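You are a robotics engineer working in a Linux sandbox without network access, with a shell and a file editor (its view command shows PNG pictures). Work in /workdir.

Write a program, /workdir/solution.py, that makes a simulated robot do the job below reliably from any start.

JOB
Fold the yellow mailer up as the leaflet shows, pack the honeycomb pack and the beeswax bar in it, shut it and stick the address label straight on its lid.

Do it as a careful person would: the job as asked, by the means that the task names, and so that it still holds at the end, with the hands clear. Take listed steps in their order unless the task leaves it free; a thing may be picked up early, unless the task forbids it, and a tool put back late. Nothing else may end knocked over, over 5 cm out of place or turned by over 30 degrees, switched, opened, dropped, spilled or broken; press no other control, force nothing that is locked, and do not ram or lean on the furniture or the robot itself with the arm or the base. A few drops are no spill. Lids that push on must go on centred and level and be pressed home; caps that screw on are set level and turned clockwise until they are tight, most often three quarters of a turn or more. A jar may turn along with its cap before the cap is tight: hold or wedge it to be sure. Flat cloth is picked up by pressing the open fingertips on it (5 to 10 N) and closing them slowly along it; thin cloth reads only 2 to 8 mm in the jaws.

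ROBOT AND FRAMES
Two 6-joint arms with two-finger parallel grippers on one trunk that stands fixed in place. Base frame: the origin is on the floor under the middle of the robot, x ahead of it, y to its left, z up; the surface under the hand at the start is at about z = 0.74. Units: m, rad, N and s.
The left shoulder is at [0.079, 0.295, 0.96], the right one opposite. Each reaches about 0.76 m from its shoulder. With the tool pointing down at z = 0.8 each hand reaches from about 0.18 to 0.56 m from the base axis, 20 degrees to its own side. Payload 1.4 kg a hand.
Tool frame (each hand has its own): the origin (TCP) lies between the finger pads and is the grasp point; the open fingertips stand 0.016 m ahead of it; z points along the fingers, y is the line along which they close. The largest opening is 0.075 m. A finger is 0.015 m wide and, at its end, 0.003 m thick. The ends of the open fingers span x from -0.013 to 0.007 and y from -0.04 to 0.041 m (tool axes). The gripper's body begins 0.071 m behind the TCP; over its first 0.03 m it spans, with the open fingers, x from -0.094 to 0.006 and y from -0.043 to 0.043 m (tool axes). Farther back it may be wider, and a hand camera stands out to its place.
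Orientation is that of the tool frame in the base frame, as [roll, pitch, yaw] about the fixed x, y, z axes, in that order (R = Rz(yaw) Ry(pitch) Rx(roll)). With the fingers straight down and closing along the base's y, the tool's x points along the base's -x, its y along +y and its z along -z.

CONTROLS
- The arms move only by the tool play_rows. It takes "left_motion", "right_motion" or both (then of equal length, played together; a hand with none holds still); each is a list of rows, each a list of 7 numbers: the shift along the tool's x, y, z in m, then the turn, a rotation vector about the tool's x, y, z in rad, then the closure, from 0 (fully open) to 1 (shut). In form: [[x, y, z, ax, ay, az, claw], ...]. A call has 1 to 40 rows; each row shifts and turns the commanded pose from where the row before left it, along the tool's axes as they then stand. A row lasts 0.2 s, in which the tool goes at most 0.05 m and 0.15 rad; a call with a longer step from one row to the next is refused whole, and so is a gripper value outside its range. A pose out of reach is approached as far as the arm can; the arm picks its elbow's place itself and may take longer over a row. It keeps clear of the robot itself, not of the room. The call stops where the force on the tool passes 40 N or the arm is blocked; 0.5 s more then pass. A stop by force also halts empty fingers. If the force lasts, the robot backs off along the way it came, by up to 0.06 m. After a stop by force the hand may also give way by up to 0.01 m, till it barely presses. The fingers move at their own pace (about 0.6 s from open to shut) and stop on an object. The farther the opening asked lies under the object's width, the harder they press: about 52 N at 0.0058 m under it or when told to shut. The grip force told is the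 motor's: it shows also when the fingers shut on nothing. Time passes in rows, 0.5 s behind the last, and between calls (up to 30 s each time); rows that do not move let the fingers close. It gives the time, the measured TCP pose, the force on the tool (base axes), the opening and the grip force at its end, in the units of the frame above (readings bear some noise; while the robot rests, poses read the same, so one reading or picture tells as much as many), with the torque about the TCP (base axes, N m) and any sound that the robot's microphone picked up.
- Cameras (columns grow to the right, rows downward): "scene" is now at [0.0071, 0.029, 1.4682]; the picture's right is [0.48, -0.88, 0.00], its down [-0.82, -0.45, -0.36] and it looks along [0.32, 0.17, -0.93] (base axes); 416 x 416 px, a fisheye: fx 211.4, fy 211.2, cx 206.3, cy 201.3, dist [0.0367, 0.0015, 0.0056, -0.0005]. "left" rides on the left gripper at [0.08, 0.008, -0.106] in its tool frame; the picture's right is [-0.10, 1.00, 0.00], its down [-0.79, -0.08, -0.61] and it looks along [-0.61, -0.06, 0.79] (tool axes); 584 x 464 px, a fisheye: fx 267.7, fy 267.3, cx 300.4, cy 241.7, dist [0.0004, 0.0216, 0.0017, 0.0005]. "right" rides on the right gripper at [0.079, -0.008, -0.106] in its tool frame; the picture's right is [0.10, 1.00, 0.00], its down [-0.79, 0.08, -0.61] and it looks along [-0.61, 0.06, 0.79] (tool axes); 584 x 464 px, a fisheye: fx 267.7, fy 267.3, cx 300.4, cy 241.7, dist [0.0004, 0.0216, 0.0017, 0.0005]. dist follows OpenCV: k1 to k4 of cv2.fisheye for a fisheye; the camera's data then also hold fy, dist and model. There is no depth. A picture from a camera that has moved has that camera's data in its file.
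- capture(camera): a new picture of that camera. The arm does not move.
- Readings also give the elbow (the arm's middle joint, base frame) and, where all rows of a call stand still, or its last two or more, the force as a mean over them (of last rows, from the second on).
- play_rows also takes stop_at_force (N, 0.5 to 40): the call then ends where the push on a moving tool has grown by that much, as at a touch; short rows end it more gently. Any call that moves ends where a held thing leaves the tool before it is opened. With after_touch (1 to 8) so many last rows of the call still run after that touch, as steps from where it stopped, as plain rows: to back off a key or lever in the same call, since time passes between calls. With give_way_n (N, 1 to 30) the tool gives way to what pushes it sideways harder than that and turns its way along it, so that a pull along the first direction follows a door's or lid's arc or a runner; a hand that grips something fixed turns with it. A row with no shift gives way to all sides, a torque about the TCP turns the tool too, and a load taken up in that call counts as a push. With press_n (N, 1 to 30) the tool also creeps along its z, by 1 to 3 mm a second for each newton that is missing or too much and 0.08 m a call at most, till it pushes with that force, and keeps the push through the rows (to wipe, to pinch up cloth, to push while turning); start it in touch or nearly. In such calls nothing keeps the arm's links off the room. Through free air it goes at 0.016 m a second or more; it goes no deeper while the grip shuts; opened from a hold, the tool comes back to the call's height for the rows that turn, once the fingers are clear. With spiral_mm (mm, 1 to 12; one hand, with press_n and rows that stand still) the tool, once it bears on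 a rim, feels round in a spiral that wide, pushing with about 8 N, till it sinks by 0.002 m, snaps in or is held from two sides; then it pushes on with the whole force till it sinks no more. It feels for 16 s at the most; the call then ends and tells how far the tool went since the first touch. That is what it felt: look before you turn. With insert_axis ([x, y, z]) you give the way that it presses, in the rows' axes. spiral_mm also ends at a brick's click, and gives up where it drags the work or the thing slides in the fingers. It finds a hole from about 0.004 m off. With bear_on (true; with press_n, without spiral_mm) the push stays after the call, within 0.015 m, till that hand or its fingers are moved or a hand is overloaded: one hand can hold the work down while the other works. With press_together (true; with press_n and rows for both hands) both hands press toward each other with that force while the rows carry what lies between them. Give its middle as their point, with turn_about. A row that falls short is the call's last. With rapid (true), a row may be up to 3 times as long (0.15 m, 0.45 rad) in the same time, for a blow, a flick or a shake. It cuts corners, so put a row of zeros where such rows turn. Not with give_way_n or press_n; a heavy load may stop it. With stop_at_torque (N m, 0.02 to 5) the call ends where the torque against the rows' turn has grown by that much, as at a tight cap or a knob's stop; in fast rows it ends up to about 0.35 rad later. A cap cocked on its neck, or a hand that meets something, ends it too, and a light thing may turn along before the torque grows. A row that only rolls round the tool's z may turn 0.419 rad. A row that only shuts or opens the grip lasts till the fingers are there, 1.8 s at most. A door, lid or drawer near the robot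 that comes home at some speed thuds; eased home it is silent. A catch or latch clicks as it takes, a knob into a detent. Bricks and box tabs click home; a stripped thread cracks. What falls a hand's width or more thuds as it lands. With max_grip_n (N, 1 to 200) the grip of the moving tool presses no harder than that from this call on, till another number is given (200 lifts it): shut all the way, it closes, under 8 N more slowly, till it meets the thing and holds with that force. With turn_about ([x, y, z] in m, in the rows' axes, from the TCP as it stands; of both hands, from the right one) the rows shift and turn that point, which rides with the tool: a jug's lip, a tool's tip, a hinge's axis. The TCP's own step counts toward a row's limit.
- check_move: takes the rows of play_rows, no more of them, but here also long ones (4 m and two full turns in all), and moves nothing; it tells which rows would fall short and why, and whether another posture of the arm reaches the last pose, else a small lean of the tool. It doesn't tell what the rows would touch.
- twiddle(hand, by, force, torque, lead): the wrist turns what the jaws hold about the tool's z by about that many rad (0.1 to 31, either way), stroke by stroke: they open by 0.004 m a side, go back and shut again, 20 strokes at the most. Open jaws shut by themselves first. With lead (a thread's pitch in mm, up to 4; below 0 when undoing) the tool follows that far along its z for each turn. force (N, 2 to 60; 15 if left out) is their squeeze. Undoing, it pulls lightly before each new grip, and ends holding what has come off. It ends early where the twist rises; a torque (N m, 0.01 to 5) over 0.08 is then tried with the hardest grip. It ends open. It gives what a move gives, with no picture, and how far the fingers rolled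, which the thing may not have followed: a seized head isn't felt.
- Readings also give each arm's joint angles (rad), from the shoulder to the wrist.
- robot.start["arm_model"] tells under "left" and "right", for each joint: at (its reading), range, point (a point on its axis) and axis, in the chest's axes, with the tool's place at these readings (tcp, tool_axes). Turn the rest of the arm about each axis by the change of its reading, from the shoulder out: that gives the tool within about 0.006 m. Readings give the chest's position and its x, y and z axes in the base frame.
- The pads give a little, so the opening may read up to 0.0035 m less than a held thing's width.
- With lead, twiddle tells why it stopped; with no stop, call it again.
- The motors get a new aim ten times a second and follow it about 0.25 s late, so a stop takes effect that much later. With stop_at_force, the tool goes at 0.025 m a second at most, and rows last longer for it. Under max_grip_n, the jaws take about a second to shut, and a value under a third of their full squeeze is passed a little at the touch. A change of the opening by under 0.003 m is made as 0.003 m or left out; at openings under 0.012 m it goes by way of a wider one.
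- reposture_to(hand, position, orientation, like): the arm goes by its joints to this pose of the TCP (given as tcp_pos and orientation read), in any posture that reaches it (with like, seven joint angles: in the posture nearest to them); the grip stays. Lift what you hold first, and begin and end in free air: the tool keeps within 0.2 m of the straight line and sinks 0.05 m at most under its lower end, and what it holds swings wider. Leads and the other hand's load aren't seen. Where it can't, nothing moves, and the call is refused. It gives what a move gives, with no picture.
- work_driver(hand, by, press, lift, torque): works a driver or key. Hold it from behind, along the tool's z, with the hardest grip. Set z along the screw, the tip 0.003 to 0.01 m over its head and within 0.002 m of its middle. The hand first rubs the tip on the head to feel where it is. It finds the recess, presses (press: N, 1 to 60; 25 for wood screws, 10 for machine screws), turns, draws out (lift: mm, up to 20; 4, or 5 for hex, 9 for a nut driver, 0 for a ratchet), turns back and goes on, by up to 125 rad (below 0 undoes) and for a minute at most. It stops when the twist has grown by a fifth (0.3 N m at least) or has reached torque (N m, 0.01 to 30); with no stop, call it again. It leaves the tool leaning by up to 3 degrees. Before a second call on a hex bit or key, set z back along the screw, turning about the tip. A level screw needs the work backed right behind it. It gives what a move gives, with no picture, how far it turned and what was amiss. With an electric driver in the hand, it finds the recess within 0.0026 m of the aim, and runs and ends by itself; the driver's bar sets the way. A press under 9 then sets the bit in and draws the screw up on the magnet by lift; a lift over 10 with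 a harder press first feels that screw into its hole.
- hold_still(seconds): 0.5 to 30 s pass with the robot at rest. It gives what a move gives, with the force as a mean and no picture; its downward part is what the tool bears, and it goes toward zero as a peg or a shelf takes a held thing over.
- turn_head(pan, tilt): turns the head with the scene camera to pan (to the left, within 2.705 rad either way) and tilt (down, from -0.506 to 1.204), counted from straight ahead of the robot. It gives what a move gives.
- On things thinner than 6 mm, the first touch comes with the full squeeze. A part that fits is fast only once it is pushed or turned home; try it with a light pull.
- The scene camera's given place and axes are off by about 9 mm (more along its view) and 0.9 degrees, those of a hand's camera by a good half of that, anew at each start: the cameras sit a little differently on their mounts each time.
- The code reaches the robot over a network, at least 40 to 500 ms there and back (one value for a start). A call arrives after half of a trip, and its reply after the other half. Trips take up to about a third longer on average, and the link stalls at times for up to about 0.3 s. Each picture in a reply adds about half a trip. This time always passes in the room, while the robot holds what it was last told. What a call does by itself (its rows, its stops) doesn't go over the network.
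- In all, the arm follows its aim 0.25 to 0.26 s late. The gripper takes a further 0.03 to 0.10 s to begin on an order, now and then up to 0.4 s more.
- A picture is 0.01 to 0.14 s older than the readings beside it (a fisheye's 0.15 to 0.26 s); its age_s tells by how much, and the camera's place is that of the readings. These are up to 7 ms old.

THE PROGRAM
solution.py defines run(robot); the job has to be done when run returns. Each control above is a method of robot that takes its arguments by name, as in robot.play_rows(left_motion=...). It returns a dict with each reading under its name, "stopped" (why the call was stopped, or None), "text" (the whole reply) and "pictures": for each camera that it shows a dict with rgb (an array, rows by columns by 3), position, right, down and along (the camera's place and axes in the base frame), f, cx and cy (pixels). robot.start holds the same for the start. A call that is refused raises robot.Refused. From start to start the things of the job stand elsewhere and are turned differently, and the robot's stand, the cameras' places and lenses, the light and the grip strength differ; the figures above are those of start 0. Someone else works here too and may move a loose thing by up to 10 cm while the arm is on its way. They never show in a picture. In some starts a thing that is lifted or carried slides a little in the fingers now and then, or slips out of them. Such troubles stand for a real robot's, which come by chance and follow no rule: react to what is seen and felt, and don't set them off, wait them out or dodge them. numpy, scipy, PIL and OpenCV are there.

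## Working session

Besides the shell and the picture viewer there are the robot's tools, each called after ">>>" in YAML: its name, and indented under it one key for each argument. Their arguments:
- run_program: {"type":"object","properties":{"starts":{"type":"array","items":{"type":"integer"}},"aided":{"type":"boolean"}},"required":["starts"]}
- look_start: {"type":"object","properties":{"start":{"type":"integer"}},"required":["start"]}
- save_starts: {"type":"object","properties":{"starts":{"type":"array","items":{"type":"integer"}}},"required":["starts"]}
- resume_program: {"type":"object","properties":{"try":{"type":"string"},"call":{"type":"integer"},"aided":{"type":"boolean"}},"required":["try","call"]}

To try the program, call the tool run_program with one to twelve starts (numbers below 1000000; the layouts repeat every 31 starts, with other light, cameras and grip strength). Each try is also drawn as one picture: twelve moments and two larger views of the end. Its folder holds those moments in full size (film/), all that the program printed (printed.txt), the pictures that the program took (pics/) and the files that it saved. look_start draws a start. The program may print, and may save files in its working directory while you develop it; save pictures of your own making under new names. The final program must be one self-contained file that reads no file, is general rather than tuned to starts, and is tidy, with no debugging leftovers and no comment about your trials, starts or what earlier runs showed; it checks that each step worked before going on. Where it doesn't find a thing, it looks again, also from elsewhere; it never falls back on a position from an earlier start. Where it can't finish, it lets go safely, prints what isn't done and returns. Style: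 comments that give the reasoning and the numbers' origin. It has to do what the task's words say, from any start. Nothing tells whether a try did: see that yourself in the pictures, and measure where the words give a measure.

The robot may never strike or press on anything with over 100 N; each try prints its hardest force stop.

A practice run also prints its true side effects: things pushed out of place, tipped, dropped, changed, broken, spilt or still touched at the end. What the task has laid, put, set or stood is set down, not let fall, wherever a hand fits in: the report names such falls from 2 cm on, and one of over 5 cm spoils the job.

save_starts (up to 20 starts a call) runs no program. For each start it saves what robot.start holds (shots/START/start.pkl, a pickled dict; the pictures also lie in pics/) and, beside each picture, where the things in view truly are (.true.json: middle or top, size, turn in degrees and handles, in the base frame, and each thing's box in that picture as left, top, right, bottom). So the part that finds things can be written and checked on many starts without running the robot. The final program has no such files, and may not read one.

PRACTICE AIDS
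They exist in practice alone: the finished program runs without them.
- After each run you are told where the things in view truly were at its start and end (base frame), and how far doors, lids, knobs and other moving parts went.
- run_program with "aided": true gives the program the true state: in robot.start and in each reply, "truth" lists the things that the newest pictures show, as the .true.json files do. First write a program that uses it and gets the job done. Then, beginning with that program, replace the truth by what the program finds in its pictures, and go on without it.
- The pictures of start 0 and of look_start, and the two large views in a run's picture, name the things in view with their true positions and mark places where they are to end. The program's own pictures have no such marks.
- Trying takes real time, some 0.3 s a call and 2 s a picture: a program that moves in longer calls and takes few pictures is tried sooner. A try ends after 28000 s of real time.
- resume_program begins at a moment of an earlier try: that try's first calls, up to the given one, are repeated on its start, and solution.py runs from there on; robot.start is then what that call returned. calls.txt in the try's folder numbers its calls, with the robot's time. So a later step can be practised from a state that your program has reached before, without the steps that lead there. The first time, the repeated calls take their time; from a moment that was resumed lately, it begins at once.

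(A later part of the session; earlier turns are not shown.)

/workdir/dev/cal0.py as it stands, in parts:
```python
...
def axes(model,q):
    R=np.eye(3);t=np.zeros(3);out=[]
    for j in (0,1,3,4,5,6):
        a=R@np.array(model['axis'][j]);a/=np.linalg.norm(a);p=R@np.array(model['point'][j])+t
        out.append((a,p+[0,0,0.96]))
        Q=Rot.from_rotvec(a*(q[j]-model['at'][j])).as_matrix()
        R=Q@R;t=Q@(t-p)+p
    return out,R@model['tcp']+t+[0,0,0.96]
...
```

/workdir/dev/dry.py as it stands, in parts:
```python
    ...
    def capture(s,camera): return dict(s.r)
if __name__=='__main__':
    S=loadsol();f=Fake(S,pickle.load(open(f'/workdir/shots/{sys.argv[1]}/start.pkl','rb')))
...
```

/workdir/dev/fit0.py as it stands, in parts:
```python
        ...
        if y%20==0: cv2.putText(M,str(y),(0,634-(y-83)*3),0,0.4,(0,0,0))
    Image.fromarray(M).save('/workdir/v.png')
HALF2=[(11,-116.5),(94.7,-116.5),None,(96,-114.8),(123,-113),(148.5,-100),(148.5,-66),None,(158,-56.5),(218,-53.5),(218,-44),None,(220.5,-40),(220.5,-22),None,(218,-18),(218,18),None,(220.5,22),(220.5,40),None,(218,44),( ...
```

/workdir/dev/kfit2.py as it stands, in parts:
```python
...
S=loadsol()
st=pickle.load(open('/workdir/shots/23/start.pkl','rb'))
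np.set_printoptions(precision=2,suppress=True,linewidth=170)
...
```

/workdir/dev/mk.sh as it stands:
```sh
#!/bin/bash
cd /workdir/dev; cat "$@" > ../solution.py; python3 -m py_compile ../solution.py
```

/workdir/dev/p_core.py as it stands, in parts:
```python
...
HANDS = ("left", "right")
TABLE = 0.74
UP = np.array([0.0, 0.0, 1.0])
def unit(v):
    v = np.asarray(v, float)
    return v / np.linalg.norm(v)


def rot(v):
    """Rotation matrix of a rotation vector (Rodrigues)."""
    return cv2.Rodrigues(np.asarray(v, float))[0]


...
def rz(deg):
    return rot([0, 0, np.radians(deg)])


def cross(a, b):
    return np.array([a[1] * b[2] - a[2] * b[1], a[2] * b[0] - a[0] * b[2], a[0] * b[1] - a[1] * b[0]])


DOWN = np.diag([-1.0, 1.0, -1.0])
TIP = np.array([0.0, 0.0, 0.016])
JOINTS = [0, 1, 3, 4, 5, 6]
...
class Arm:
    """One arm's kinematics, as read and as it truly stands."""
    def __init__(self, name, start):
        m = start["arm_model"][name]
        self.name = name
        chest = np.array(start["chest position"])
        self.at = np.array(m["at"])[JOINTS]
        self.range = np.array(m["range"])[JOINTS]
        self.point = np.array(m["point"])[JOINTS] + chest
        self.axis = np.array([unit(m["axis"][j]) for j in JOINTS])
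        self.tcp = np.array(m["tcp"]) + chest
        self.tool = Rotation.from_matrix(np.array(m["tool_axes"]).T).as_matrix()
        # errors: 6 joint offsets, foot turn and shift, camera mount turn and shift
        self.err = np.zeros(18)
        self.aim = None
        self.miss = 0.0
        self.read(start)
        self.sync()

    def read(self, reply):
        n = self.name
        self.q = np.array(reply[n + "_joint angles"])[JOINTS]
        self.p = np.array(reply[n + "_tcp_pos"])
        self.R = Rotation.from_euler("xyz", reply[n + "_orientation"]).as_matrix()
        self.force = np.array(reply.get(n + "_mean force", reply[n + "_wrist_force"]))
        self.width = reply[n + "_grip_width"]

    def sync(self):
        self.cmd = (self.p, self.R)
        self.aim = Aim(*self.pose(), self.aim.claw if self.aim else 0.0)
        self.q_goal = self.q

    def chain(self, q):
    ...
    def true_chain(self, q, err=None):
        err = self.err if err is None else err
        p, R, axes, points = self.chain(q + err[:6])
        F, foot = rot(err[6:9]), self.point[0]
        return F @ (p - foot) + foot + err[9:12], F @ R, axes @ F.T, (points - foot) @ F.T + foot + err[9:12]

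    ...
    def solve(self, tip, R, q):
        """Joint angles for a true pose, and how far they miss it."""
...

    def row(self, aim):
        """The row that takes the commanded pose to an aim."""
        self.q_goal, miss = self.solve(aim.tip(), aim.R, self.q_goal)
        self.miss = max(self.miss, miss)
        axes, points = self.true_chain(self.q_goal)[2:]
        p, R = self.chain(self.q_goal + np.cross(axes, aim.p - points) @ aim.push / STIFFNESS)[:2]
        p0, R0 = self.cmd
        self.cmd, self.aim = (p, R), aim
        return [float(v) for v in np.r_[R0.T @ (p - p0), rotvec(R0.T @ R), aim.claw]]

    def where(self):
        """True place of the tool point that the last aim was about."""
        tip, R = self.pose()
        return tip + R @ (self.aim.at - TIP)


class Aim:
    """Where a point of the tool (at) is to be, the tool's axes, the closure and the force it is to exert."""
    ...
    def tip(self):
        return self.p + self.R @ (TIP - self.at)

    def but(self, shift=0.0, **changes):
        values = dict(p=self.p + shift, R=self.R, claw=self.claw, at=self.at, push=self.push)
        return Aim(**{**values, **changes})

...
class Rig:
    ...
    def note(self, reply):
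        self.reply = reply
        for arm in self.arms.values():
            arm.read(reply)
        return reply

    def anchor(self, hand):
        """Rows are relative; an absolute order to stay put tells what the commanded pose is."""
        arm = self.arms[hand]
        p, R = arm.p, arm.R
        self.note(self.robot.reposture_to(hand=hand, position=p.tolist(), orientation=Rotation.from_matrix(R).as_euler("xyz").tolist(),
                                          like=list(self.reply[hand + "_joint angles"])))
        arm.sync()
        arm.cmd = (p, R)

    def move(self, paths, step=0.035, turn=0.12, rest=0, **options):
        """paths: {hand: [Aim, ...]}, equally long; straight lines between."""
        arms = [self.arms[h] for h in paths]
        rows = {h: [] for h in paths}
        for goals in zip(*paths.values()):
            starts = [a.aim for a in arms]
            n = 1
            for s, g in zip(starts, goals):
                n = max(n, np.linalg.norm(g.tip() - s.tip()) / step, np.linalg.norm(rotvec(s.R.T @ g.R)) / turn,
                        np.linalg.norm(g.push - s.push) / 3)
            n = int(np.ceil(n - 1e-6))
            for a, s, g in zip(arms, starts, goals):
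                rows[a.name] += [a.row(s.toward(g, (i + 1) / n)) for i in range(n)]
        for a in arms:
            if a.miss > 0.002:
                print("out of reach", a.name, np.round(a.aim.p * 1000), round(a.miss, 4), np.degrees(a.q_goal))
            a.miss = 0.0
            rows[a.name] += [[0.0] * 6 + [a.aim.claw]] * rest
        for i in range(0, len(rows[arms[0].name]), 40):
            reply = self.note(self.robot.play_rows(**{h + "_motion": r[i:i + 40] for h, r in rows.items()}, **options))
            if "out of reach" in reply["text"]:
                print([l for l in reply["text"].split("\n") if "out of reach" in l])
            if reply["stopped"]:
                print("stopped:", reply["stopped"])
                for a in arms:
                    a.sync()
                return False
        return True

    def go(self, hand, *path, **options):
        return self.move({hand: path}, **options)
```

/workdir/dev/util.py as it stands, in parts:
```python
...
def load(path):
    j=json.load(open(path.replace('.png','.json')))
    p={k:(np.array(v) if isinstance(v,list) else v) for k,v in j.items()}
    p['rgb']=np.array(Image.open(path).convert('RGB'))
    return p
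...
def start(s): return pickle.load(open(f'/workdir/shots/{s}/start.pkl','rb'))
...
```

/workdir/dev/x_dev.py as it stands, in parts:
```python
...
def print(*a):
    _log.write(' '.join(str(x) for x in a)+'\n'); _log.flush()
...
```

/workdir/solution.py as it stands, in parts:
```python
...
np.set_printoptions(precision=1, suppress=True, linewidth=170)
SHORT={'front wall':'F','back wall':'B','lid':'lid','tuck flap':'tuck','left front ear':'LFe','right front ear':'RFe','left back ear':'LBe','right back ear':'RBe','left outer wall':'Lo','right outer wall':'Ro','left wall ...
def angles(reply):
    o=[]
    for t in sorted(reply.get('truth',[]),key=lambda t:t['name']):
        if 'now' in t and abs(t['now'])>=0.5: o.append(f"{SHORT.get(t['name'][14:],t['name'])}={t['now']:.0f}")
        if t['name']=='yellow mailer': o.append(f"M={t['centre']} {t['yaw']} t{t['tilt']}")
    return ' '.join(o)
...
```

```bash
cd /workdir/dev; cat > p_box.py <<'EOF'


# The blank as it lies flat, in mm: x to its right, y toward the lid, origin in the middle of the floor.
# Each panel: its parent, a point of its crease, the way it points from there, and its outline.
CARD = 2.6
PANELS = {
    "floor": (None, (0, 0), (0, 1), [(-98, -59), (98, -59), (98, 59), (-98, 59)]),
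    "front": ("floor", (0, -59), (0, -1), [(-94.7, -59), (-94.7, -116.5), (94.7, -116.5), (94.7, -59)]),
    "back": ("floor", (0, 59), (0, 1), [(94.7, 59), (94.7, 117), (-94.7, 117), (-94.7, 59)]),
    "lid": ("back", (0, 117), (0, 1), [(87, 117), (87, 231.7), (-87, 231.7), (-87, 117)]),
    "tuck": ("lid", (0, 231.7), (0, 1), [(82.5, 231.7), (82.5, 262), (80, 274), (74, 281), (64, 284), (-64, 284),
                                         (-74, 281), (-80, 274), (-82.5, 262), (-82.5, 231.7)]),
}
SIDE_PANELS = {
    "front ear": ("front", (94.7, -88), [(94.7, -114.8), (123, -113.2), (148.5, -100), (148.5, -62), (94.7, -62)]),
    "back ear": ("back", (94.7, 88), [(94.7, 62), (148.5, 62), (148.5, 100), (123, 113.2), (94.7, 114.8)]),
    "wing": ("lid", (87, 188), [(87, 119.5), (100, 123.5), (110, 131), (122, 146), (135.5, 168), (135.5, 209), (87, 225.5)]),
    "outer": ("floor", (98, 0), [(98, -60.5), (156, -60.5), (156, 60.5), (98, 60.5)]),
    "top": ("outer", (156, 0), [(156, -56.5), (163, -56.3), (163, 56.3), (156, 56.5)]),
    "inner": ("top", (163, 0), [(163, -56.3), (218, -53.5), (218, 53.5), (163, 56.3)]),
}
SIGN = {"left": -1, "right": 1}
for _side, _s in SIGN.items():
    for _name, (_parent, _at, _outline) in SIDE_PANELS.items():
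        PANELS[f"{_side} {_name}"] = (f"{_side} {_parent}" if _parent in SIDE_PANELS else _parent, (_s * _at[0], _at[1]), (_s, 0),
                                      [(_s * x, y) for x, y in _outline[::_s]])


class Box:
    """Where the mailer is and how far each crease is folded (degrees)."""

    def __init__(self, x, y, yaw, angles=None):
        self.x, self.y, self.yaw = x, y, yaw
        self.angles = dict.fromkeys(PANELS, 0.0) if angles is None else dict(angles)

    @property
    def R(self):
        return rz(self.yaw)

    def p(self, x, y, z):
        """A place given in the mailer's axes (mm over the table), in the base frame."""
        return np.array([self.x, self.y, TABLE]) + self.R @ np.array([x, y, z], float) / 1000

    def local(self, p):
        return self.R.T @ (p - [self.x, self.y, TABLE]) * 1000

    def frames(self, angles=None):
        """For each panel the turn and shift that take the flat card's middle plane to the mailer's axes."""
        angles = {**self.angles, **(angles or {})}
        frames = {"floor": (np.eye(3), np.array([0, 0, CARD / 2]))}
        for name, (parent, at, out, _) in PANELS.items():
            if parent:
                R, t = frames[parent]
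                Q, at = rot(np.array([out[1], -out[0], 0]) * np.radians(angles[name])), np.array([*at, 0])
                frames[name] = (R @ Q, t + R @ (at - Q @ at))
        return frames

    def on(self, name, point, angles=None):
        """A point of a panel (as given on the flat blank) and the panel's axes, in the base frame."""
        R, t = self.frames(angles)[name]
        return self.p(*(R @ np.array(point, float) + t)), self.R @ R
EOF
cat > view.py <<'EOF'
"""offline: clearance check and drawing of recorded states (list of dict(q={h:q},w={h:w},box=(x,y,yaw,angles),tag))"""
import sys,pickle,numpy as np,cv2
from scipy.spatial import cKDTree,ConvexHull
G={}
exec(open('/workdir/dev/p_core.py').read()+open('/workdir/dev/p_box.py').read(),G)
def bx(x,y,z): return np.array([[a,b,c] for a in x for b in y for c in z],float)
def cyl(a,b,r):
    a=np.array(a,float);b=np.array(b,float);d=(b-a)/np.linalg.norm(b-a);u=np.cross(d,[.3,.5,.8]);u/=np.linalg.norm(u);v=np.cross(d,u)
    c=np.array([r*(np.cos(t)*u+np.sin(t)*v) for t in np.arange(8)*np.pi/4]);return np.r_[a+c,b+c]
F1=np.array([[6,0,16],[6,3,16],[-6,0,16],[-6,3,16],[6,0,-55],[6,22,-55],[-60,0,-35],[-60,24,-35],[-60,0,-55],[-60,28,-55]],float)
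F2=np.array([[6,0,-55],[6,22,-55],[-60,0,-35],[-60,24,-35],[-100,0,-45],[-100,28,-45],[-100,0,-71],[-100,28,-71],[6,0,-71],[6,22,-71]],float)
def cloud(V,d):
    H=ConvexHull(V);o=[]
    for s in H.simplices:
        a,b,c=V[s];n=int(max(np.linalg.norm(b-a),np.linalg.norm(c-a),np.linalg.norm(c-b))/d)+1
        o+=[a+(b-a)*i/n+(c-a)*j/n for i in range(n+1) for j in range(n+1-i)]
    o=np.array(o);return o[np.unique(np.round(o/(d*.7)),axis=0,return_index=True)[1]]
FIX=lambda s:[bx((-94,6),(-43,43),(-101,-71)),cyl((-44,0,-101),(-44,0,-200),33),cyl((-10,0,-100),(80,8*s,-122),9),bx((68,98),(8*s-15,8*s+15),(-136,-104))]
FC=np.r_[cloud(F1,4),F1,cloud(F2,7)];XC={s:np.vstack([cloud(V,8) for V in FIX(s)]) for s in(1,-1)}
def hand(arm,q,w,cl=False):
    p,R,ax,pt=arm.true_chain(q);s=1 if arm.name=='left' else -1;T=lambda V:p*1000+V@R.T;pt=pt*1000
    fg=lambda V:[T((V+[0,w*500,0])*[1,k,1]) for k in(1,-1)]
    links=[cyl(pt[3]-ax[3]*38,pt[3]+ax[3]*38,33),cyl(pt[4]-ax[4]*70,pt[4]+ax[4]*20,30),cyl(pt[3],pt[2]+(pt[3]-pt[2])*.05+[0,0,40],30),cyl(pt[1],pt[2],32)]
    if cl:
        L=[a+(b-a)*t for V in links[:3] for a,b in zip(V[:8],V[8:]) for t in np.linspace(0,1,10)]
        return np.vstack(fg(FC)+[T(XC[s]),L])
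    return fg(F1)+fg(F2)+[T(V) for V in FIX(s)]+links
def panels(box):
    fr=box.frames();o={}
    for n,(_,_,_,P) in G['PANELS'].items():
        R,t=fr[n];o[n]=(box.R@R,box.p(*t)*1000,np.array(P,float))
    return o
def clear(arms,st):
    C={h:hand(arms[h],st['q'][h],st['w'][h],True) for h in arms};o={}
    o['hh']=cKDTree(C['left']).query(C['right'],distance_upper_bound=60)[0].min()
    box=G['Box'](*st['box'])
    for h,c in C.items():
        p,R=arms[h].true_chain(st['q'][h])[:2];far=((c-p*1000)@R)[:,2]<-8;k=h[0]
        o[k+'.table']=c[far,2].min()-740
        o[k+'.plat']=np.linalg.norm(np.maximum(np.abs(c-[0,0,880])-[140,400,20],0),axis=1).min()
        for n,(Rp,t,P) in panels(box).items():
            u=(c-t)@Rp;m=np.abs(u[:,2])<12
            if not m.any() or abs(Rp[2,2])>.999 and t[2]<743: continue
            u=u[m];E=np.roll(P,-1,0)-P;N=np.c_[E[:,1],-E[:,0]]/np.linalg.norm(E,axis=1)[:,None]
            d=np.maximum(((u[:,None,:2]-P)*N).sum(2).max(1),0);o[k+'.'+n]=np.hypot(d,np.maximum(np.abs(u[:,2])-1.3,0)).min()
        for n,(x,y,yaw,sx,sy,sz) in st.get('obs',{}).items():
            u=(c-[x*1000,y*1000,740])@G['rz'](yaw);o[k+'.'+n]=np.linalg.norm(np.maximum(np.abs(u)-[sx/2,sy/2,sz],0),axis=1).min()
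    return o
def draw(arms,st,az,el,size=(380,330),sc=0.85,at=(0,20,70)):
    box=G['Box'](*st['box']);c=box.p(*at)*1000;a,e=np.radians([az,el])
    v=np.array([np.cos(a)*np.cos(e),np.sin(a)*np.cos(e),-np.sin(e)]);r=np.array([np.sin(a),-np.cos(a),0]);u=np.cross(r,v)
    W,Hh=size;im=np.full((Hh,W,3),(150,120,90),np.uint8);Z=np.full((Hh,W),1e9)
    def tri(T,col):
        P=np.c_[W/2+(T-c)@r*sc,Hh/2-(T-c)@u*sc];z=(T-c)@v;n=np.cross(T[1]-T[0],T[2]-T[0]);n/=np.linalg.norm(n)+1e-9
        x0,y0=np.maximum(P.min(0).astype(int),0);x1,y1=np.minimum(P.max(0).astype(int)+2,(W,Hh))
        if x1<=x0 or y1<=y0: return
        m=np.zeros((y1-y0,x1-x0),np.uint8);cv2.fillConvexPoly(m,np.round((P-[x0,y0])*16).astype(np.int32),1,shift=4)
        k=np.linalg.lstsq(np.c_[P,np.ones(3)],z,rcond=None)[0];Y,X=np.mgrid[y0:y1,x0:x1];zz=np.clip(k[0]*X+k[1]*Y+k[2],z.min(),z.max())
        m=(m>0)&(zz<Z[y0:y1,x0:x1]);Z[y0:y1,x0:x1][m]=zz[m];im[y0:y1,x0:x1][m]=np.array(col)*(.5+.5*abs(n@[.35,.45,.82]))
    def hull(V,col):
        for s in ConvexHull(V).simplices: tri(V[s],col)
    for i,(n,(Rp,t,P)) in enumerate(panels(box).items()):
        hull(np.vstack([np.c_[P,np.full(len(P),z)] for z in(-1.3,1.3)])@Rp.T+t,(40+37*i%90,190+23*i%60,250))
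    for h in arms:
        for V in hand(arms[h],st['q'][h],st['w'][h])[:-2]: hull(V,(110,110,230) if h=='left' else(130,220,130))
    cv2.putText(im,st.get('tag',''),(3,14),0,0.45,(255,255,255));return im
def getarms(err=None,start=23):
    s=pickle.load(open(f'/workdir/shots/{start}/start.pkl','rb'));A={h:G['Arm'](h,s) for h in('left','right')}
    for h in err or {}: A[h].err=np.array(err[h])
    return A
def sheet(arms,sts,views=((20,25),),cols=4,path='/workdir/v.png',**k):
    ims=[draw(arms,s,*v,**k) for s in sts for v in views];ims+=[ims[0]*0]*(-len(ims)%cols)
    cv2.imwrite(path,np.vstack([np.hstack(ims[i:i+cols]) for i in range(0,len(ims),cols)]))
def report(arms,R,lim=8):
    tags={}
    for i,s in enumerate(R):
        T=tags.setdefault(s['tag'],{})
        for k,v in clear(arms,s).items():
            if v<(25 if k=='hh' or 'plat' in k else lim) and v<T.get(k,(1e9,))[0]: T[k]=(v,i)
    for t,T in tags.items(): print(t,':',', '.join(f'{k} {v:.0f}@{i}' for k,(v,i) in T.items()))
if __name__=='__main__':
    D=pickle.load(open(sys.argv[1]+'/rec.pkl','rb'));R=D['rec'];A=getarms(D['err'])
    if len(sys.argv)==2: report(A,R)
    else:
        views=eval(sys.argv[2]);sel=[]
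        for a in sys.argv[3:]:
            if a.lstrip('-').isdigit(): sel.append(dict(R[int(a)],tag=a+' '+R[int(a)]['tag']))
            else: sel+=[dict(s,tag=f"{i} {s['tag']}") for i,s in enumerate(R) if s['tag'].startswith(a)]
        sheet(A,sel[::max(1,-(-len(sel)*len(views)//12))],views)
EOF
```

```text
(no output)
```

```bash
cd /workdir; sed -n '1,3p;44,49p' runs/018_start23/calls.txt; wc -l runs/018_start23/calls.txt; cat runs/018_start23/printed.txt | head -5; ls runs/018_start23 runs/018_start23/pics | head -20
```

```text
1 0.9 s reposture_to
2 1.8 s reposture_to
3 3.1 s turn_head
44 70.0 s play_rows
45 85.7 s hold_still
46 86.6 s reposture_to
47 87.7 s play_rows
48 90.5 s play_rows
49 94.2 s hold_still
61 runs/018_start23/calls.txt
runs/018_start23:
calls.txt
film
film.png
log.txt
printed.txt
rec.pkl
solution.pyls: cannot access 'runs/018_start23/pics': No such file or directory
```

```bash
cd /workdir/dev; python3 - <<'EOF'
s=open('p_core.py').read()
s=s.replace('''    def row(self, aim):''','''    def reaches(self, aims):
        """Whether the arm takes all these poses with room to spare at its joints, its elbow not yet straight."""
        q = self.q_home
        for aim in aims:
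            q, miss = self.solve(aim.tip(), aim.R, q)
            points = self.chain(q)[3]
            spare = np.minimum(q - self.range[:, 0], self.range[:, 1] - q).min()
            if miss > 1e-3 or spare < 0.08 or np.linalg.norm(points[3] - points[1]) > 0.497:
                return False
        return True

    def row(self, aim):''')
s=s.replace("        self.sync()\n\n    def read","        self.sync()\n        self.q_home = self.q\n\n    def read")
s=s.replace('''        self.note(self.robot.reposture_to(hand=hand, position=p.tolist(), orientation=Rotation.from_matrix(R).as_euler("xyz").tolist(),
                                          like=list(self.reply[hand + "_joint angles"])))
''','''        try:
            self.note(self.robot.reposture_to(hand=hand, position=p.tolist(), like=list(self.reply[hand + "_joint angles"]),
                                              orientation=Rotation.from_matrix(R).as_euler("xyz").tolist()))
        except self.robot.Refused:
            pass
''')
a=s.index('            if "out of reach" in reply["text"]:'); b=s.index('        return True\n\n    def go')
s=s[:a]+'''            if reply["stopped"] or "out of reach" in reply["text"]:
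                print("stopped:", reply["stopped"], [l for l in reply["text"].split("\\n") if "out of reach" in l])
                for a in arms:
                    self.anchor(a.name)
                return False
'''+s[b:]
s+='''
    def wait(self, seconds):
        self.note(self.robot.hold_still(seconds=seconds))


def tool(jaws, camera, lean=0.0, pitch=0.0):
    """Tool axes: fingers down, closing along jaws, the camera on the given side; the tips are then swung
    away from the camera by pitch and toward jaws by lean (degrees)."""
    x = cross(UP, jaws)
    x = unit(x) * np.sign(x @ camera)
    R = np.c_[x, cross(-UP, x), -UP]
    return rot(cross(-UP, unit(jaws)) * np.radians(lean)) @ rot(cross(UP, x) * np.radians(pitch)) @ R


def fingertip(R, toward, opening):
    """The tool point at the gripping face's end, on the finger that lies toward this direction. It is the corner
    on the camera's side, which is lowest when the tips swing away from the camera."""
    return TIP + [0.006, np.sign(R[:, 1] @ toward) * opening / 2000, 0]


def claw(opening):
    """The closure for an opening in mm."""
    return 1 - opening / 75
'''
open('p_core.py','w').write(s)
EOF
cat > p_ops.py <<'EOF'


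OTHER = {"left": "right", "right": "left"}
SETTLE = 7.0


class Job:
    def __init__(self, robot):
        self.rig = Rig(robot)
        self.arms = self.rig.arms
        self.box = None
        self.tag = ""

    def ready(self, hand):
        return Aim([0.33, -SIGN[hand] * 0.3, TABLE + 0.16], DOWN, 0)

    def park(self, *hands):
        """Straight up to where nothing stands, then aside."""
        paths = {}
        for hand in hands or HANDS:
            aim = self.arms[hand].aim.but(push=np.zeros(3))
            out = aim.but(-aim.R[:, 2] * 0.03 + UP * 0.01)
            paths[hand] = [out, out.but(UP * max(0, TABLE + 0.12 - out.p[2])), self.ready(hand)]
        self.rig.move(paths)

    def pitched(self, hand, make, least):
        """The least pitch from least on at which the arm reaches all the aims that make(pitch) gives."""
        for pitch in range(least, 51, 3):
            if self.arms[hand].reaches(make(pitch)):
                return pitch
        print("no pitch reaches", hand, self.tag)
        return least

    def hold(self, hand, x, y, camera=None, pitch=20, opening=50, force=18):
        """Press both fingertips on the card, so that it neither slides nor turns."""
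        arm, p = self.arms[hand], self.box.p(x, y, CARD)
        camera = unit((arm.point[0] - p) * [1, 1, 0]) if camera is None else self.box.R @ unit([*camera, 0])
        make = lambda pitch: [Aim(p, tool(cross(UP, camera), camera, 0, pitch), claw(opening), TIP + [0.006, 0, 0])]
        aim = make(self.pitched(hand, make, pitch))[0]
        self.rig.go(hand, aim.but(UP * 0.11), aim.but(UP * 0.01))
        self.rig.go(hand, aim, aim.but(push=-UP * force), step=0.01, rest=1)
        self.show("hold", hand)

    def touch(self, hand, force=4.0):
        arm = self.arms[hand]
        for _ in range(12):
            if arm.force[2] >= force:
                break
            self.rig.go(hand, arm.aim.but(-UP * np.clip((force - arm.force[2]) / 3000, 0.0005, 0.001)), rest=1)

    def catch(self, hand, inward, push=4.0):
        arm = self.arms[hand]
        for _ in range(12):
            up, along = arm.force[2], -arm.force @ inward
            if along > push and up < 0.6 * along:
                break
            self.rig.go(hand, arm.aim.but(inward * (0.0025 if along < push else 0) + UP * np.clip((up - 1.5) / 4, -0.5, 1.2) / 1000), rest=1)

    def raise_edge(self, hand, name, station, length, camera, pitch, reach=(), push=7.0, top=40):
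        """Lift a flat panel by its edge. Gives the function for further aims round its crease."""
        box, arm = self.box, self.arms[hand]
        _, at, out, _ = PANELS[name]
        hinge = box.p(*(np.array(at) * np.abs(out) + station * np.abs(out[::-1])), CARD / 2)
        out, camera = box.R @ [*out, 0], box.R @ [*camera, 0]

        def arc(angle, radius, push=0.0, lean=10, opening=30, tilt=None):
            R = tool(-out, camera, lean, pitch if tilt is None else tilt)
            c, s = np.cos(np.radians(angle)), np.sin(np.radians(angle))
            along, normal = out * c + UP * s, out * s - UP * c
            return Aim(hinge + (along * radius + normal * (CARD / 2 if angle > 45 else 0.3)) / 1000, R, claw(opening), fingertip(R, out, opening), -along * push)

        pitch = self.pitched(hand, lambda t: [arc(0, length + 5, tilt=t)] + [arc(*a, tilt=t) for a in reach], pitch)
        start = arc(0, length + 4)
        self.rig.go(hand, start.but(UP * 0.11), start.but(UP * 0.012))
        self.rig.go(hand, start, step=0.006, rest=1)
        self.touch(hand)
        self.show("touch", hand)
        self.catch(hand, -out)
        self.show("catch", hand)
        self.rig.go(hand, arm.aim.but(p=arm.where(), push=-out * push), *[arc(a, length - 1, push) for a in range(5, top + 1, 5)], step=0.01)
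        self.show("raised", hand)
        return arc

    def fold_flat(self, hand, name, station, length, angle, camera, pitch=10):
        radius = length - 12
        arc = self.raise_edge(hand, name, station, length, camera, pitch, [(90, radius), (angle, radius)])
        self.box.angles[name] = angle
        self.rig.go(hand, arc(50, length - 4, 3), arc(60, length - 8), *[arc(a, radius) for a in np.linspace(70, angle, 8)], step=0.012)
        self.show("folded", hand)
        self.rig.wait(SETTLE)
        self.box.angles[name] = 0.6 * angle
        self.rig.go(hand, *[arc(a, radius + 2) for a in np.linspace(angle - 10, 0.6 * angle - 25, 5)], step=0.02)
        self.show("free", hand)
        self.rig.go(hand, self.arms[hand].aim.but(UP * 0.04))

    def drag(self, hand, x, y, jaws, poses, force=10):
        aims = [Aim(b.p(x, y, CARD), b.R @ rz(jaws) @ DOWN, 0, push=-UP * force) for b in [self.box] + poses]
        first = aims[0].but(push=np.zeros(3))
        self.rig.go(hand, first.but(UP * 0.11), first.but(UP * 0.01))
        self.rig.go(hand, first, aims[0], step=0.01)
        self.show("press", hand)
        self.rig.go(hand, *aims[1:], step=0.015, turn=0.08, rest=1)
        self.show("dragged", hand)
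        self.box.x, self.box.y, self.box.yaw = poses[-1].x, poses[-1].y, poses[-1].yaw
        self.park(hand)

    def tuck(self):
        self.hold("right", 25, 135)
        self.fold_flat("left", "tuck", -20, 52.3, 172, (-1, 0))
        self.park()

    def wing(self, side):
        self.hold(OTHER[side], -SIGN[side] * 35, 175)
        self.fold_flat(side, side + " wing", 185, 48.5, 172, (0, -1), 15)
        self.park()

    def back(self):
        box = self.box
        self.hold("right", 45, -30)
        grip = tool(np.array([1.0, 0, 0]), np.array([0, -1.0, 0]), 0, 20)

        def aim(back, lid, opening, lift=0.0):
            p, R = box.on("lid", (-87, 182, 15 + lift), {"back": back, "lid": lid})
            return Aim(p, R @ grip, claw(opening))

        self.rig.go("left", aim(0, 0, 40, 100), aim(0, 0, 40))
        self.rig.go("left", aim(0, 0, 0), max_grip_n=20)
        self.show("pinched", "left")
        for back in range(15, 151, 15):
            box.angles.update(back=back, lid=-back * 2 / 3)
            self.rig.go("left", aim(back, -back * 2 / 3, 0), step=0.01)
            self.show("z", "left")
        self.rig.wait(SETTLE)
        box.angles.update(back=90, lid=-60)
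        self.rig.go("left", *[aim(b, -b * 2 / 3, 0) for b in (135, 120, 105, 90)], step=0.015)
        self.rig.go("left", aim(90, -60, 40), max_grip_n=200)
        self.show("free", "left")
        self.rig.go("left", self.arms["left"].aim.but(-self.arms["left"].aim.R[:, 2] * 0.04))
        self.park()

    def ear(self, side, wall):
        box, s, w = self.box, SIGN[side], 1 if wall == "back" else -1
        self.hold(OTHER[side], -s * 50, -15)

        def aim(angle, z, radius=38):
            t = np.clip((angle - 40) / 90, 0, 1)
            pitch = 10 + 38 * t if w > 0 else 20 * (1 - t)
            R = box.R @ tool(np.array([-s, 0.0, 0]), np.array([0, -1.0, 0]), 18, pitch)
            a = np.radians(angle)
            return Aim(box.p(s * (94.7 + radius * np.cos(a)), w * (59 - radius * np.sin(a)), z), R, 1)

        self.rig.go(side, aim(-40, 120), aim(-40, 30))
        for angle in range(-10, 141, 30):
            self.rig.go(side, *[aim(a, np.interp(a, (40, 120), (30, 18))) for a in (angle - 20, angle - 10, angle)], step=0.01)
            box.angles[f"{side} {wall} ear"] = angle + 15
            self.show("ear", side)
        self.rig.wait(SETTLE)
        self.show("held", side)
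        box.angles[f"{side} {wall} ear"] = 93
        self.rig.go(side, *[aim(a, np.interp(a, (40, 120), (30, 18))) for a in range(120, 39, -20)], step=0.015)
        self.rig.go(side, aim(40, 70))
        self.park()

    def front(self):
        self.hold("right", 30, 0, camera=(1, 0), pitch=25)
        self.fold_flat("left", "front", -35, 57.5, 155, (-1, 0), 25)
        self.park()
EOF
cat > x_dev.py <<'EOF'

import pickle, os, base64
np.set_printoptions(precision=1, suppress=True, linewidth=170)
_log=open('log.txt','w')
def print(*a):
    _log.write(' '.join(str(x) for x in a)+'\n'); _log.flush()
CAL23= {'left': [-0.00859, -0.00335, 0.0029, -0.00616, -0.035, -0.03432, 0.01141, -0.00484, 0.00382, -0.00326, -0.00169, -0.0, -0.01266, -0.0008, 0.00595, 0.0024, -0.00246, 0.00248], 'right': [0.00056, 0.00233, 0.00771, 0.01328, -0.00236, -0.02443, -0.01015, -0.00852, 0.00025, 0.00671, 0.00073, 0.00116, -0.00323, -0.00493, -0.00214, 0.00082, -0.00023, -0.00127]}
def pname(n):
    n=n[14:]
    return {'front wall':'front','back wall':'back','tuck flap':'tuck'}.get(n) or n.replace('lid wing','wing').replace('wall top','top').replace(' wall','')
def short(n): return n if ' ' not in n else n[0].upper()+''.join(w[0] for w in n.split()[1:])
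class Dev:
    true=None; shown={}; rec=[]; calls=0; job=None; extra=''
def read_truth(reply):
    T=reply.get('truth')
    if not T: return
    if Dev.true is None: Dev.true=Box(0,0,0)
    B=Dev.true; P=[];Q=[]
    for t in T:
        if t['name']=='yellow mailer': B.x,B.y=t['centre'][:2]; B.yaw=t['yaw']; B.tilt=t['tilt']; P.append((0,0)); Q.append(t['centre'][:2])
        elif 'now' in t: B.angles[pname(t['name'])]=t['now']
    fr=B.frames()
    for t in T:
        if 'now' in t:
            n=pname(t['name']); R,o=fr[n]; a=PANELS[n][1]
            if n in('front','back','lid','tuck') or n.split()[1] in('outer','top','inner'): P.append((R@[*a,0]+o)[:2]/1000); Q.append(t['pivot'][:2])
    if len(P)>=4:
        P=np.array(P)@[1,1j];Q=np.array(Q)@[1,1j]; r=np.sum((Q-Q.mean())*np.conj(P-P.mean())); r/=abs(r); o=Q.mean()-r*P.mean()
        B.x,B.y,B.yaw=o.real,o.imag,np.degrees(np.angle(r))
def snap(job,q,w):
    b=Dev.true or job.box
    if b: Dev.rec.append(dict(q=q,w=w,box=(b.x,b.y,b.yaw,dict(b.angles)),tag=job.tag))
class Spy:
    def __init__(s,r): s.r=r; s.start=r.start; s.Refused=r.Refused
    def __getattr__(s,n):
        def f(**k):
            o=getattr(s.r,n)(**k); Dev.calls+=1; read_truth(o)
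            for l in o['text'].split('\n'):
                if any(w in l for w in('sound','heard','click','thud','slip','left the')): print('  >>',l[:200])
            if Dev.job and n!='capture':
                for q,w in o.get('trace',[({h:np.array(o[h+'_joint angles'])[JOINTS] for h in HANDS},{h:o[h+'_grip_width'] for h in HANDS})]): snap(Dev.job,q,w)
            return o
        return f
def show(job,tag,*hands):
    B=Dev.true
    if B is None: return
    o=[f'{len(Dev.rec)-1} {tag}']; M=job.box
    for h in hands:
        a=job.arms[h]; o.append(f"{h[0]}:{M.local(a.where())} lag{M.R.T@(a.where()-a.aim.p)*1000} F{M.R.T@a.force}")
    d=M.local(B.p(0,0,0)); dy=(B.yaw-M.yaw+180)%360-180
    if np.hypot(*d[:2])>1.5 or abs(dy)>0.7: o.append(f'M({d[0]:.0f},{d[1]:.0f},{dy:.0f})')
    if getattr(B,'tilt',0): o.append(f'tilt{B.tilt}')
    for n,v in B.angles.items():
        if abs(v-Dev.shown.get(n,0))>=1.5: o.append(f'{short(n)}={v:.0f}'); Dev.shown[n]=v
    print(*o)
Job.show=show
def true_locate(job):
    job.rig.note(job.rig.robot.capture(camera='scene'))
    if Dev.true:
        if job.box: job.show('located')
        job.box=Box(Dev.true.x,Dev.true.y,Dev.true.yaw,Dev.true.angles)
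def save_state(job,name):
    st=dict(calls=Dev.calls,true=Dev.true and vars(Dev.true),box=job.box and vars(job.box),shown=Dev.shown,
            more={k:v for k,v in vars(job).items() if k not in('rig','arms','box','eyes')},eyes={k:v for k,v in vars(job.eyes).items() if k not in('rig','job')} if hasattr(job,'eyes') else None,
            arms={h:{k:(vars(v) if k=='aim' else v) for k,v in vars(a).items()} for h,a in job.arms.items()})
    pickle.dump(st,open(f'state_{name}.pkl','wb'))
def mk(cls,d):
    o=cls.__new__(cls); vars(o).update(d); return o
def run(robot):
    t0=time.time(); robot=Spy(robot); st=STATE and pickle.loads(base64.b64decode(STATE))
    if st and 'arm_model' not in robot.start: robot.start['arm_model']=MODEL; robot.start.setdefault('chest position',[0,0,0.96])
    job=Job(robot); Dev.job=job
    if st:
        Dev.calls=st['calls']; Dev.true=st['true'] and mk(Box,st['true']); job.box=st['box'] and mk(Box,st['box']); Dev.shown=st['shown']; vars(job).update(st['more'])
        if st.get('eyes'): vars(job.eyes).update(st['eyes'])
        for h,d in st['arms'].items(): vars(job.arms[h]).update(d); job.arms[h].aim=mk(Aim,d['aim'])
        if getattr(robot.r,'dry',0): robot.r.load(job); Dev.true=None
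    try:
        for name,f in stages(job):
            if name not in RUN: continue
            save_state(job,name); job.tag=name; print('==',name,job.rig.reply['time'],Dev.calls,round(time.time()-t0)); f()
        save_state(job,'end')
    finally:
        pickle.dump(dict(rec=Dev.rec,err={h:a.err for h,a in job.arms.items()}),open('rec.pkl','wb'))
EOF
cat > e.py <<'EOF'
def stages(job):
    def init():
        for h in HANDS: job.arms[h].err=np.array(CAL23[h]); job.rig.anchor(h)
        job.rig.robot.turn_head(pan=0,tilt=1.2)
        job.box=Box(0.359,-0.012,-89.3)
        job.rig.move({h:[job.ready(h)] for h in HANDS})
    def L(f,*a): return lambda:(true_locate(job),f(*a))
    def turn(x,y,yaw,hand,jaws):
        b=job.box; m0=b.p(0,40,0); m1=Box(x,y,yaw).p(0,40,0); P=[]
        for t in np.linspace(0,1,9)[1:]:
            a=b.yaw+(yaw-b.yaw)*t; c=m0+(m1-m0)*t-rz(a)@[0,0.04,0]; P.append(Box(c[0],c[1],a))
        job.drag(hand,0,40,jaws,P)
    return [('init',init),('p1',L(turn,0.38,-0.02,-15,'left',45)),('tuck',L(job.tuck)),('p2',L(turn,0.37,0,-90,'left',45)),
      ('lw',L(job.wing,'left')),('rw',L(job.wing,'right')),('back',L(job.back)),('lbe',L(job.ear,'left','back')),('rbe',L(job.ear,'right','back')),
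      ('front',L(job.front)),('lfe',L(job.ear,'left','front')),('rfe',L(job.ear,'right','front')),('look',L(lambda:0))]
EOF
cat > mk.py <<'EOF'
"""mk.py FROM TO [RUN [STATE]] : build dev solution running stages FROM..TO, resuming from RUN's state"""
import sys,re,glob,base64,pickle,os
os.chdir('/workdir/dev')
src=''.join(open(f).read() for f in('p_core.py','p_box.py','p_see.py','p_ops.py','x_dev.py','e.py') if os.path.exists(f))
names=re.findall(r"\('(\w+)',",src[src.rindex('return [('):])
run=names[names.index(sys.argv[1]):names.index(sys.argv[2])+1]
state=None;model=None
if len(sys.argv)>3:
    d=glob.glob(f'/workdir/runs/{int(sys.argv[3]):03d}_*')[0];b=open(f'{d}/state_{sys.argv[4] if len(sys.argv)>4 else sys.argv[1]}.pkl','rb').read();state=base64.b64encode(b).decode()
    print('resume',os.path.basename(d),'call',pickle.loads(b)['calls']);model=pickle.load(open('/workdir/shots/23/start.pkl','rb'))['arm_model']
open('../solution.py','w').write(src+f'\nRUN={run}\nSTATE={state!r}\nMODEL={model!r}\n')
EOF
cat > dry.py <<'EOF'
"""kinematic stand-in for the robot: checks reach, row limits and clearances"""
import sys,os,pickle,importlib.util,numpy as np
from scipy.spatial.transform import Rotation as Rot
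os.makedirs('/tmp/dry',exist_ok=True);os.chdir('/tmp/dry')
def loadsol(path='/workdir/solution.py'):
    sp=importlib.util.spec_from_file_location('sol',path);m=importlib.util.module_from_spec(sp);sp.loader.exec_module(m);return m
class Fake:
    dry=1
    class Refused(Exception): pass
    def __init__(s,S,start):
        s.S=S;s.start=start;s.r=dict(start,text='');s.t=0;s.n=0
        s.a={h:S.Arm(h,start) for h in('left','right')};s.w={h:0.075 for h in s.a};s.real={h:a.q for h,a in s.a.items()}
        row=S.Arm.row;s.plan={h:[] for h in s.a}
        def spy(a,aim):
            o=row(a,aim);s.plan[a.name].append((o,a.q_goal,aim));return o
        S.Arm.row=spy
    def load(s,job):
        for h,a in job.arms.items(): s.a[h].cmd=a.cmd;s.real[h]=s.a[h].q=a.q_goal
    def play_rows(s,left_motion=None,right_motion=None,**k):
        s.n+=1;M={h:r for h,r in(('left',left_motion),('right',right_motion)) if r};n=len(left_motion or right_motion);assert n<=40;tr=[]
        for i in range(n):
            for h,rows in M.items():
                r=np.array(rows[i]);assert np.linalg.norm(r[:3])<=0.05 and np.linalg.norm(r[3:6])<=0.15 and 0<=r[6]<=1,r
                a=s.a[h];p,R=a.cmd;p=p+R@r[:3];R=R@s.S.rot(r[3:6]);a.cmd=(p,R);s.w[h]=0.075*(1-r[6])
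                for o,q,aim in s.plan[h]:
                    if o is rows[i]: s.real[h]=q;a.last=aim
            tr.append((dict(s.real),dict(s.w)))
        for h in M:
            a=s.a[h];q=list(s.real[h]);p,R=a.chain(s.real[h])[:2];q.insert(2,0);z=a.last.p[2]
            s.r.update({h+'_tcp_pos':list(p),h+'_orientation':list(Rot.from_matrix(R).as_euler('xyz')),h+'_joint angles':q,h+'_grip_width':s.w[h],h+'_wrist_force':list(np.array([0,0,max(0,(0.7425-z)*3000)])-a.last.push)})
            s.plan[h]=s.plan[h][-200:]
        s.t+=0.2*n+0.8;s.r.update(stopped=None,time=s.t);return dict(s.r,trace=tr[::-2][::-1])
    def reposture_to(s,**k): return dict(s.r)
    def hold_still(s,seconds): s.t+=seconds;return dict(s.r)
    def turn_head(s,**k): return dict(s.r)
    def capture(s,camera): return dict(s.r)
if __name__=='__main__':
    S=loadsol();f=Fake(S,pickle.load(open(f'/workdir/shots/{sys.argv[1]}/start.pkl','rb')))
    S.Job.catch=lambda j,h,d,*a:j.rig.go(h,j.arms[h].aim.but(d*0.004+S.UP*0.001))
    S.run(f);print('time',round(f.t),'calls',f.n)
    os.system('grep "reach" log.txt | head -12; python3 /workdir/dev/view.py /tmp/dry')
EOF
python3 mk.py init look; time python3 dry.py 23
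```

```text
init : 
p1 : 
tuck : hh 0@67, l.tuck 0@64
p2 : 
lw : r.tuck 0@118, hh 0@142, l.tuck 0@142, l.left wing 0@142
rw : l.tuck 0@165, l.left wing 0@165, hh 0@189, r.tuck 0@189, r.right wing 0@189
back : l.left wing 0@221, l.lid 0@222, l.tuck 0@228, hh 5@248, r.back 0@236, r.lid 0@235, r.right wing 0@236, r.tuck 0@236
lbe : l.left back ear 0@269, hh 18@279
rbe : l.left back ear 5@302, r.right back ear 0@312, hh 18@322
front : hh 0@372, r.front 0@370, l.front 0@378
lfe : r.front 0@399, r.right back ear 5@399, l.plat 2@407, l.left front ear 0@409, l.left back ear 0@418, l.left wing 0@417, hh 15@419
rfe : l.front 0@440, l.left front ear 4@440, l.left back ear 5@440, r.plat 2@448, r.right front ear 0@450, r.right back ear 0@459, r.right wing 0@458, hh 14@460
time 325 calls 115
real	0m6.386s
user	0m6.521s
sys	0m0.100s
```

```bash
cd /workdir/dev; python3 view.py /tmp/dry "((10,25),)" 67 118 142 228 236 248 279 372 399 407 417 419
```

```text
(no output)
```

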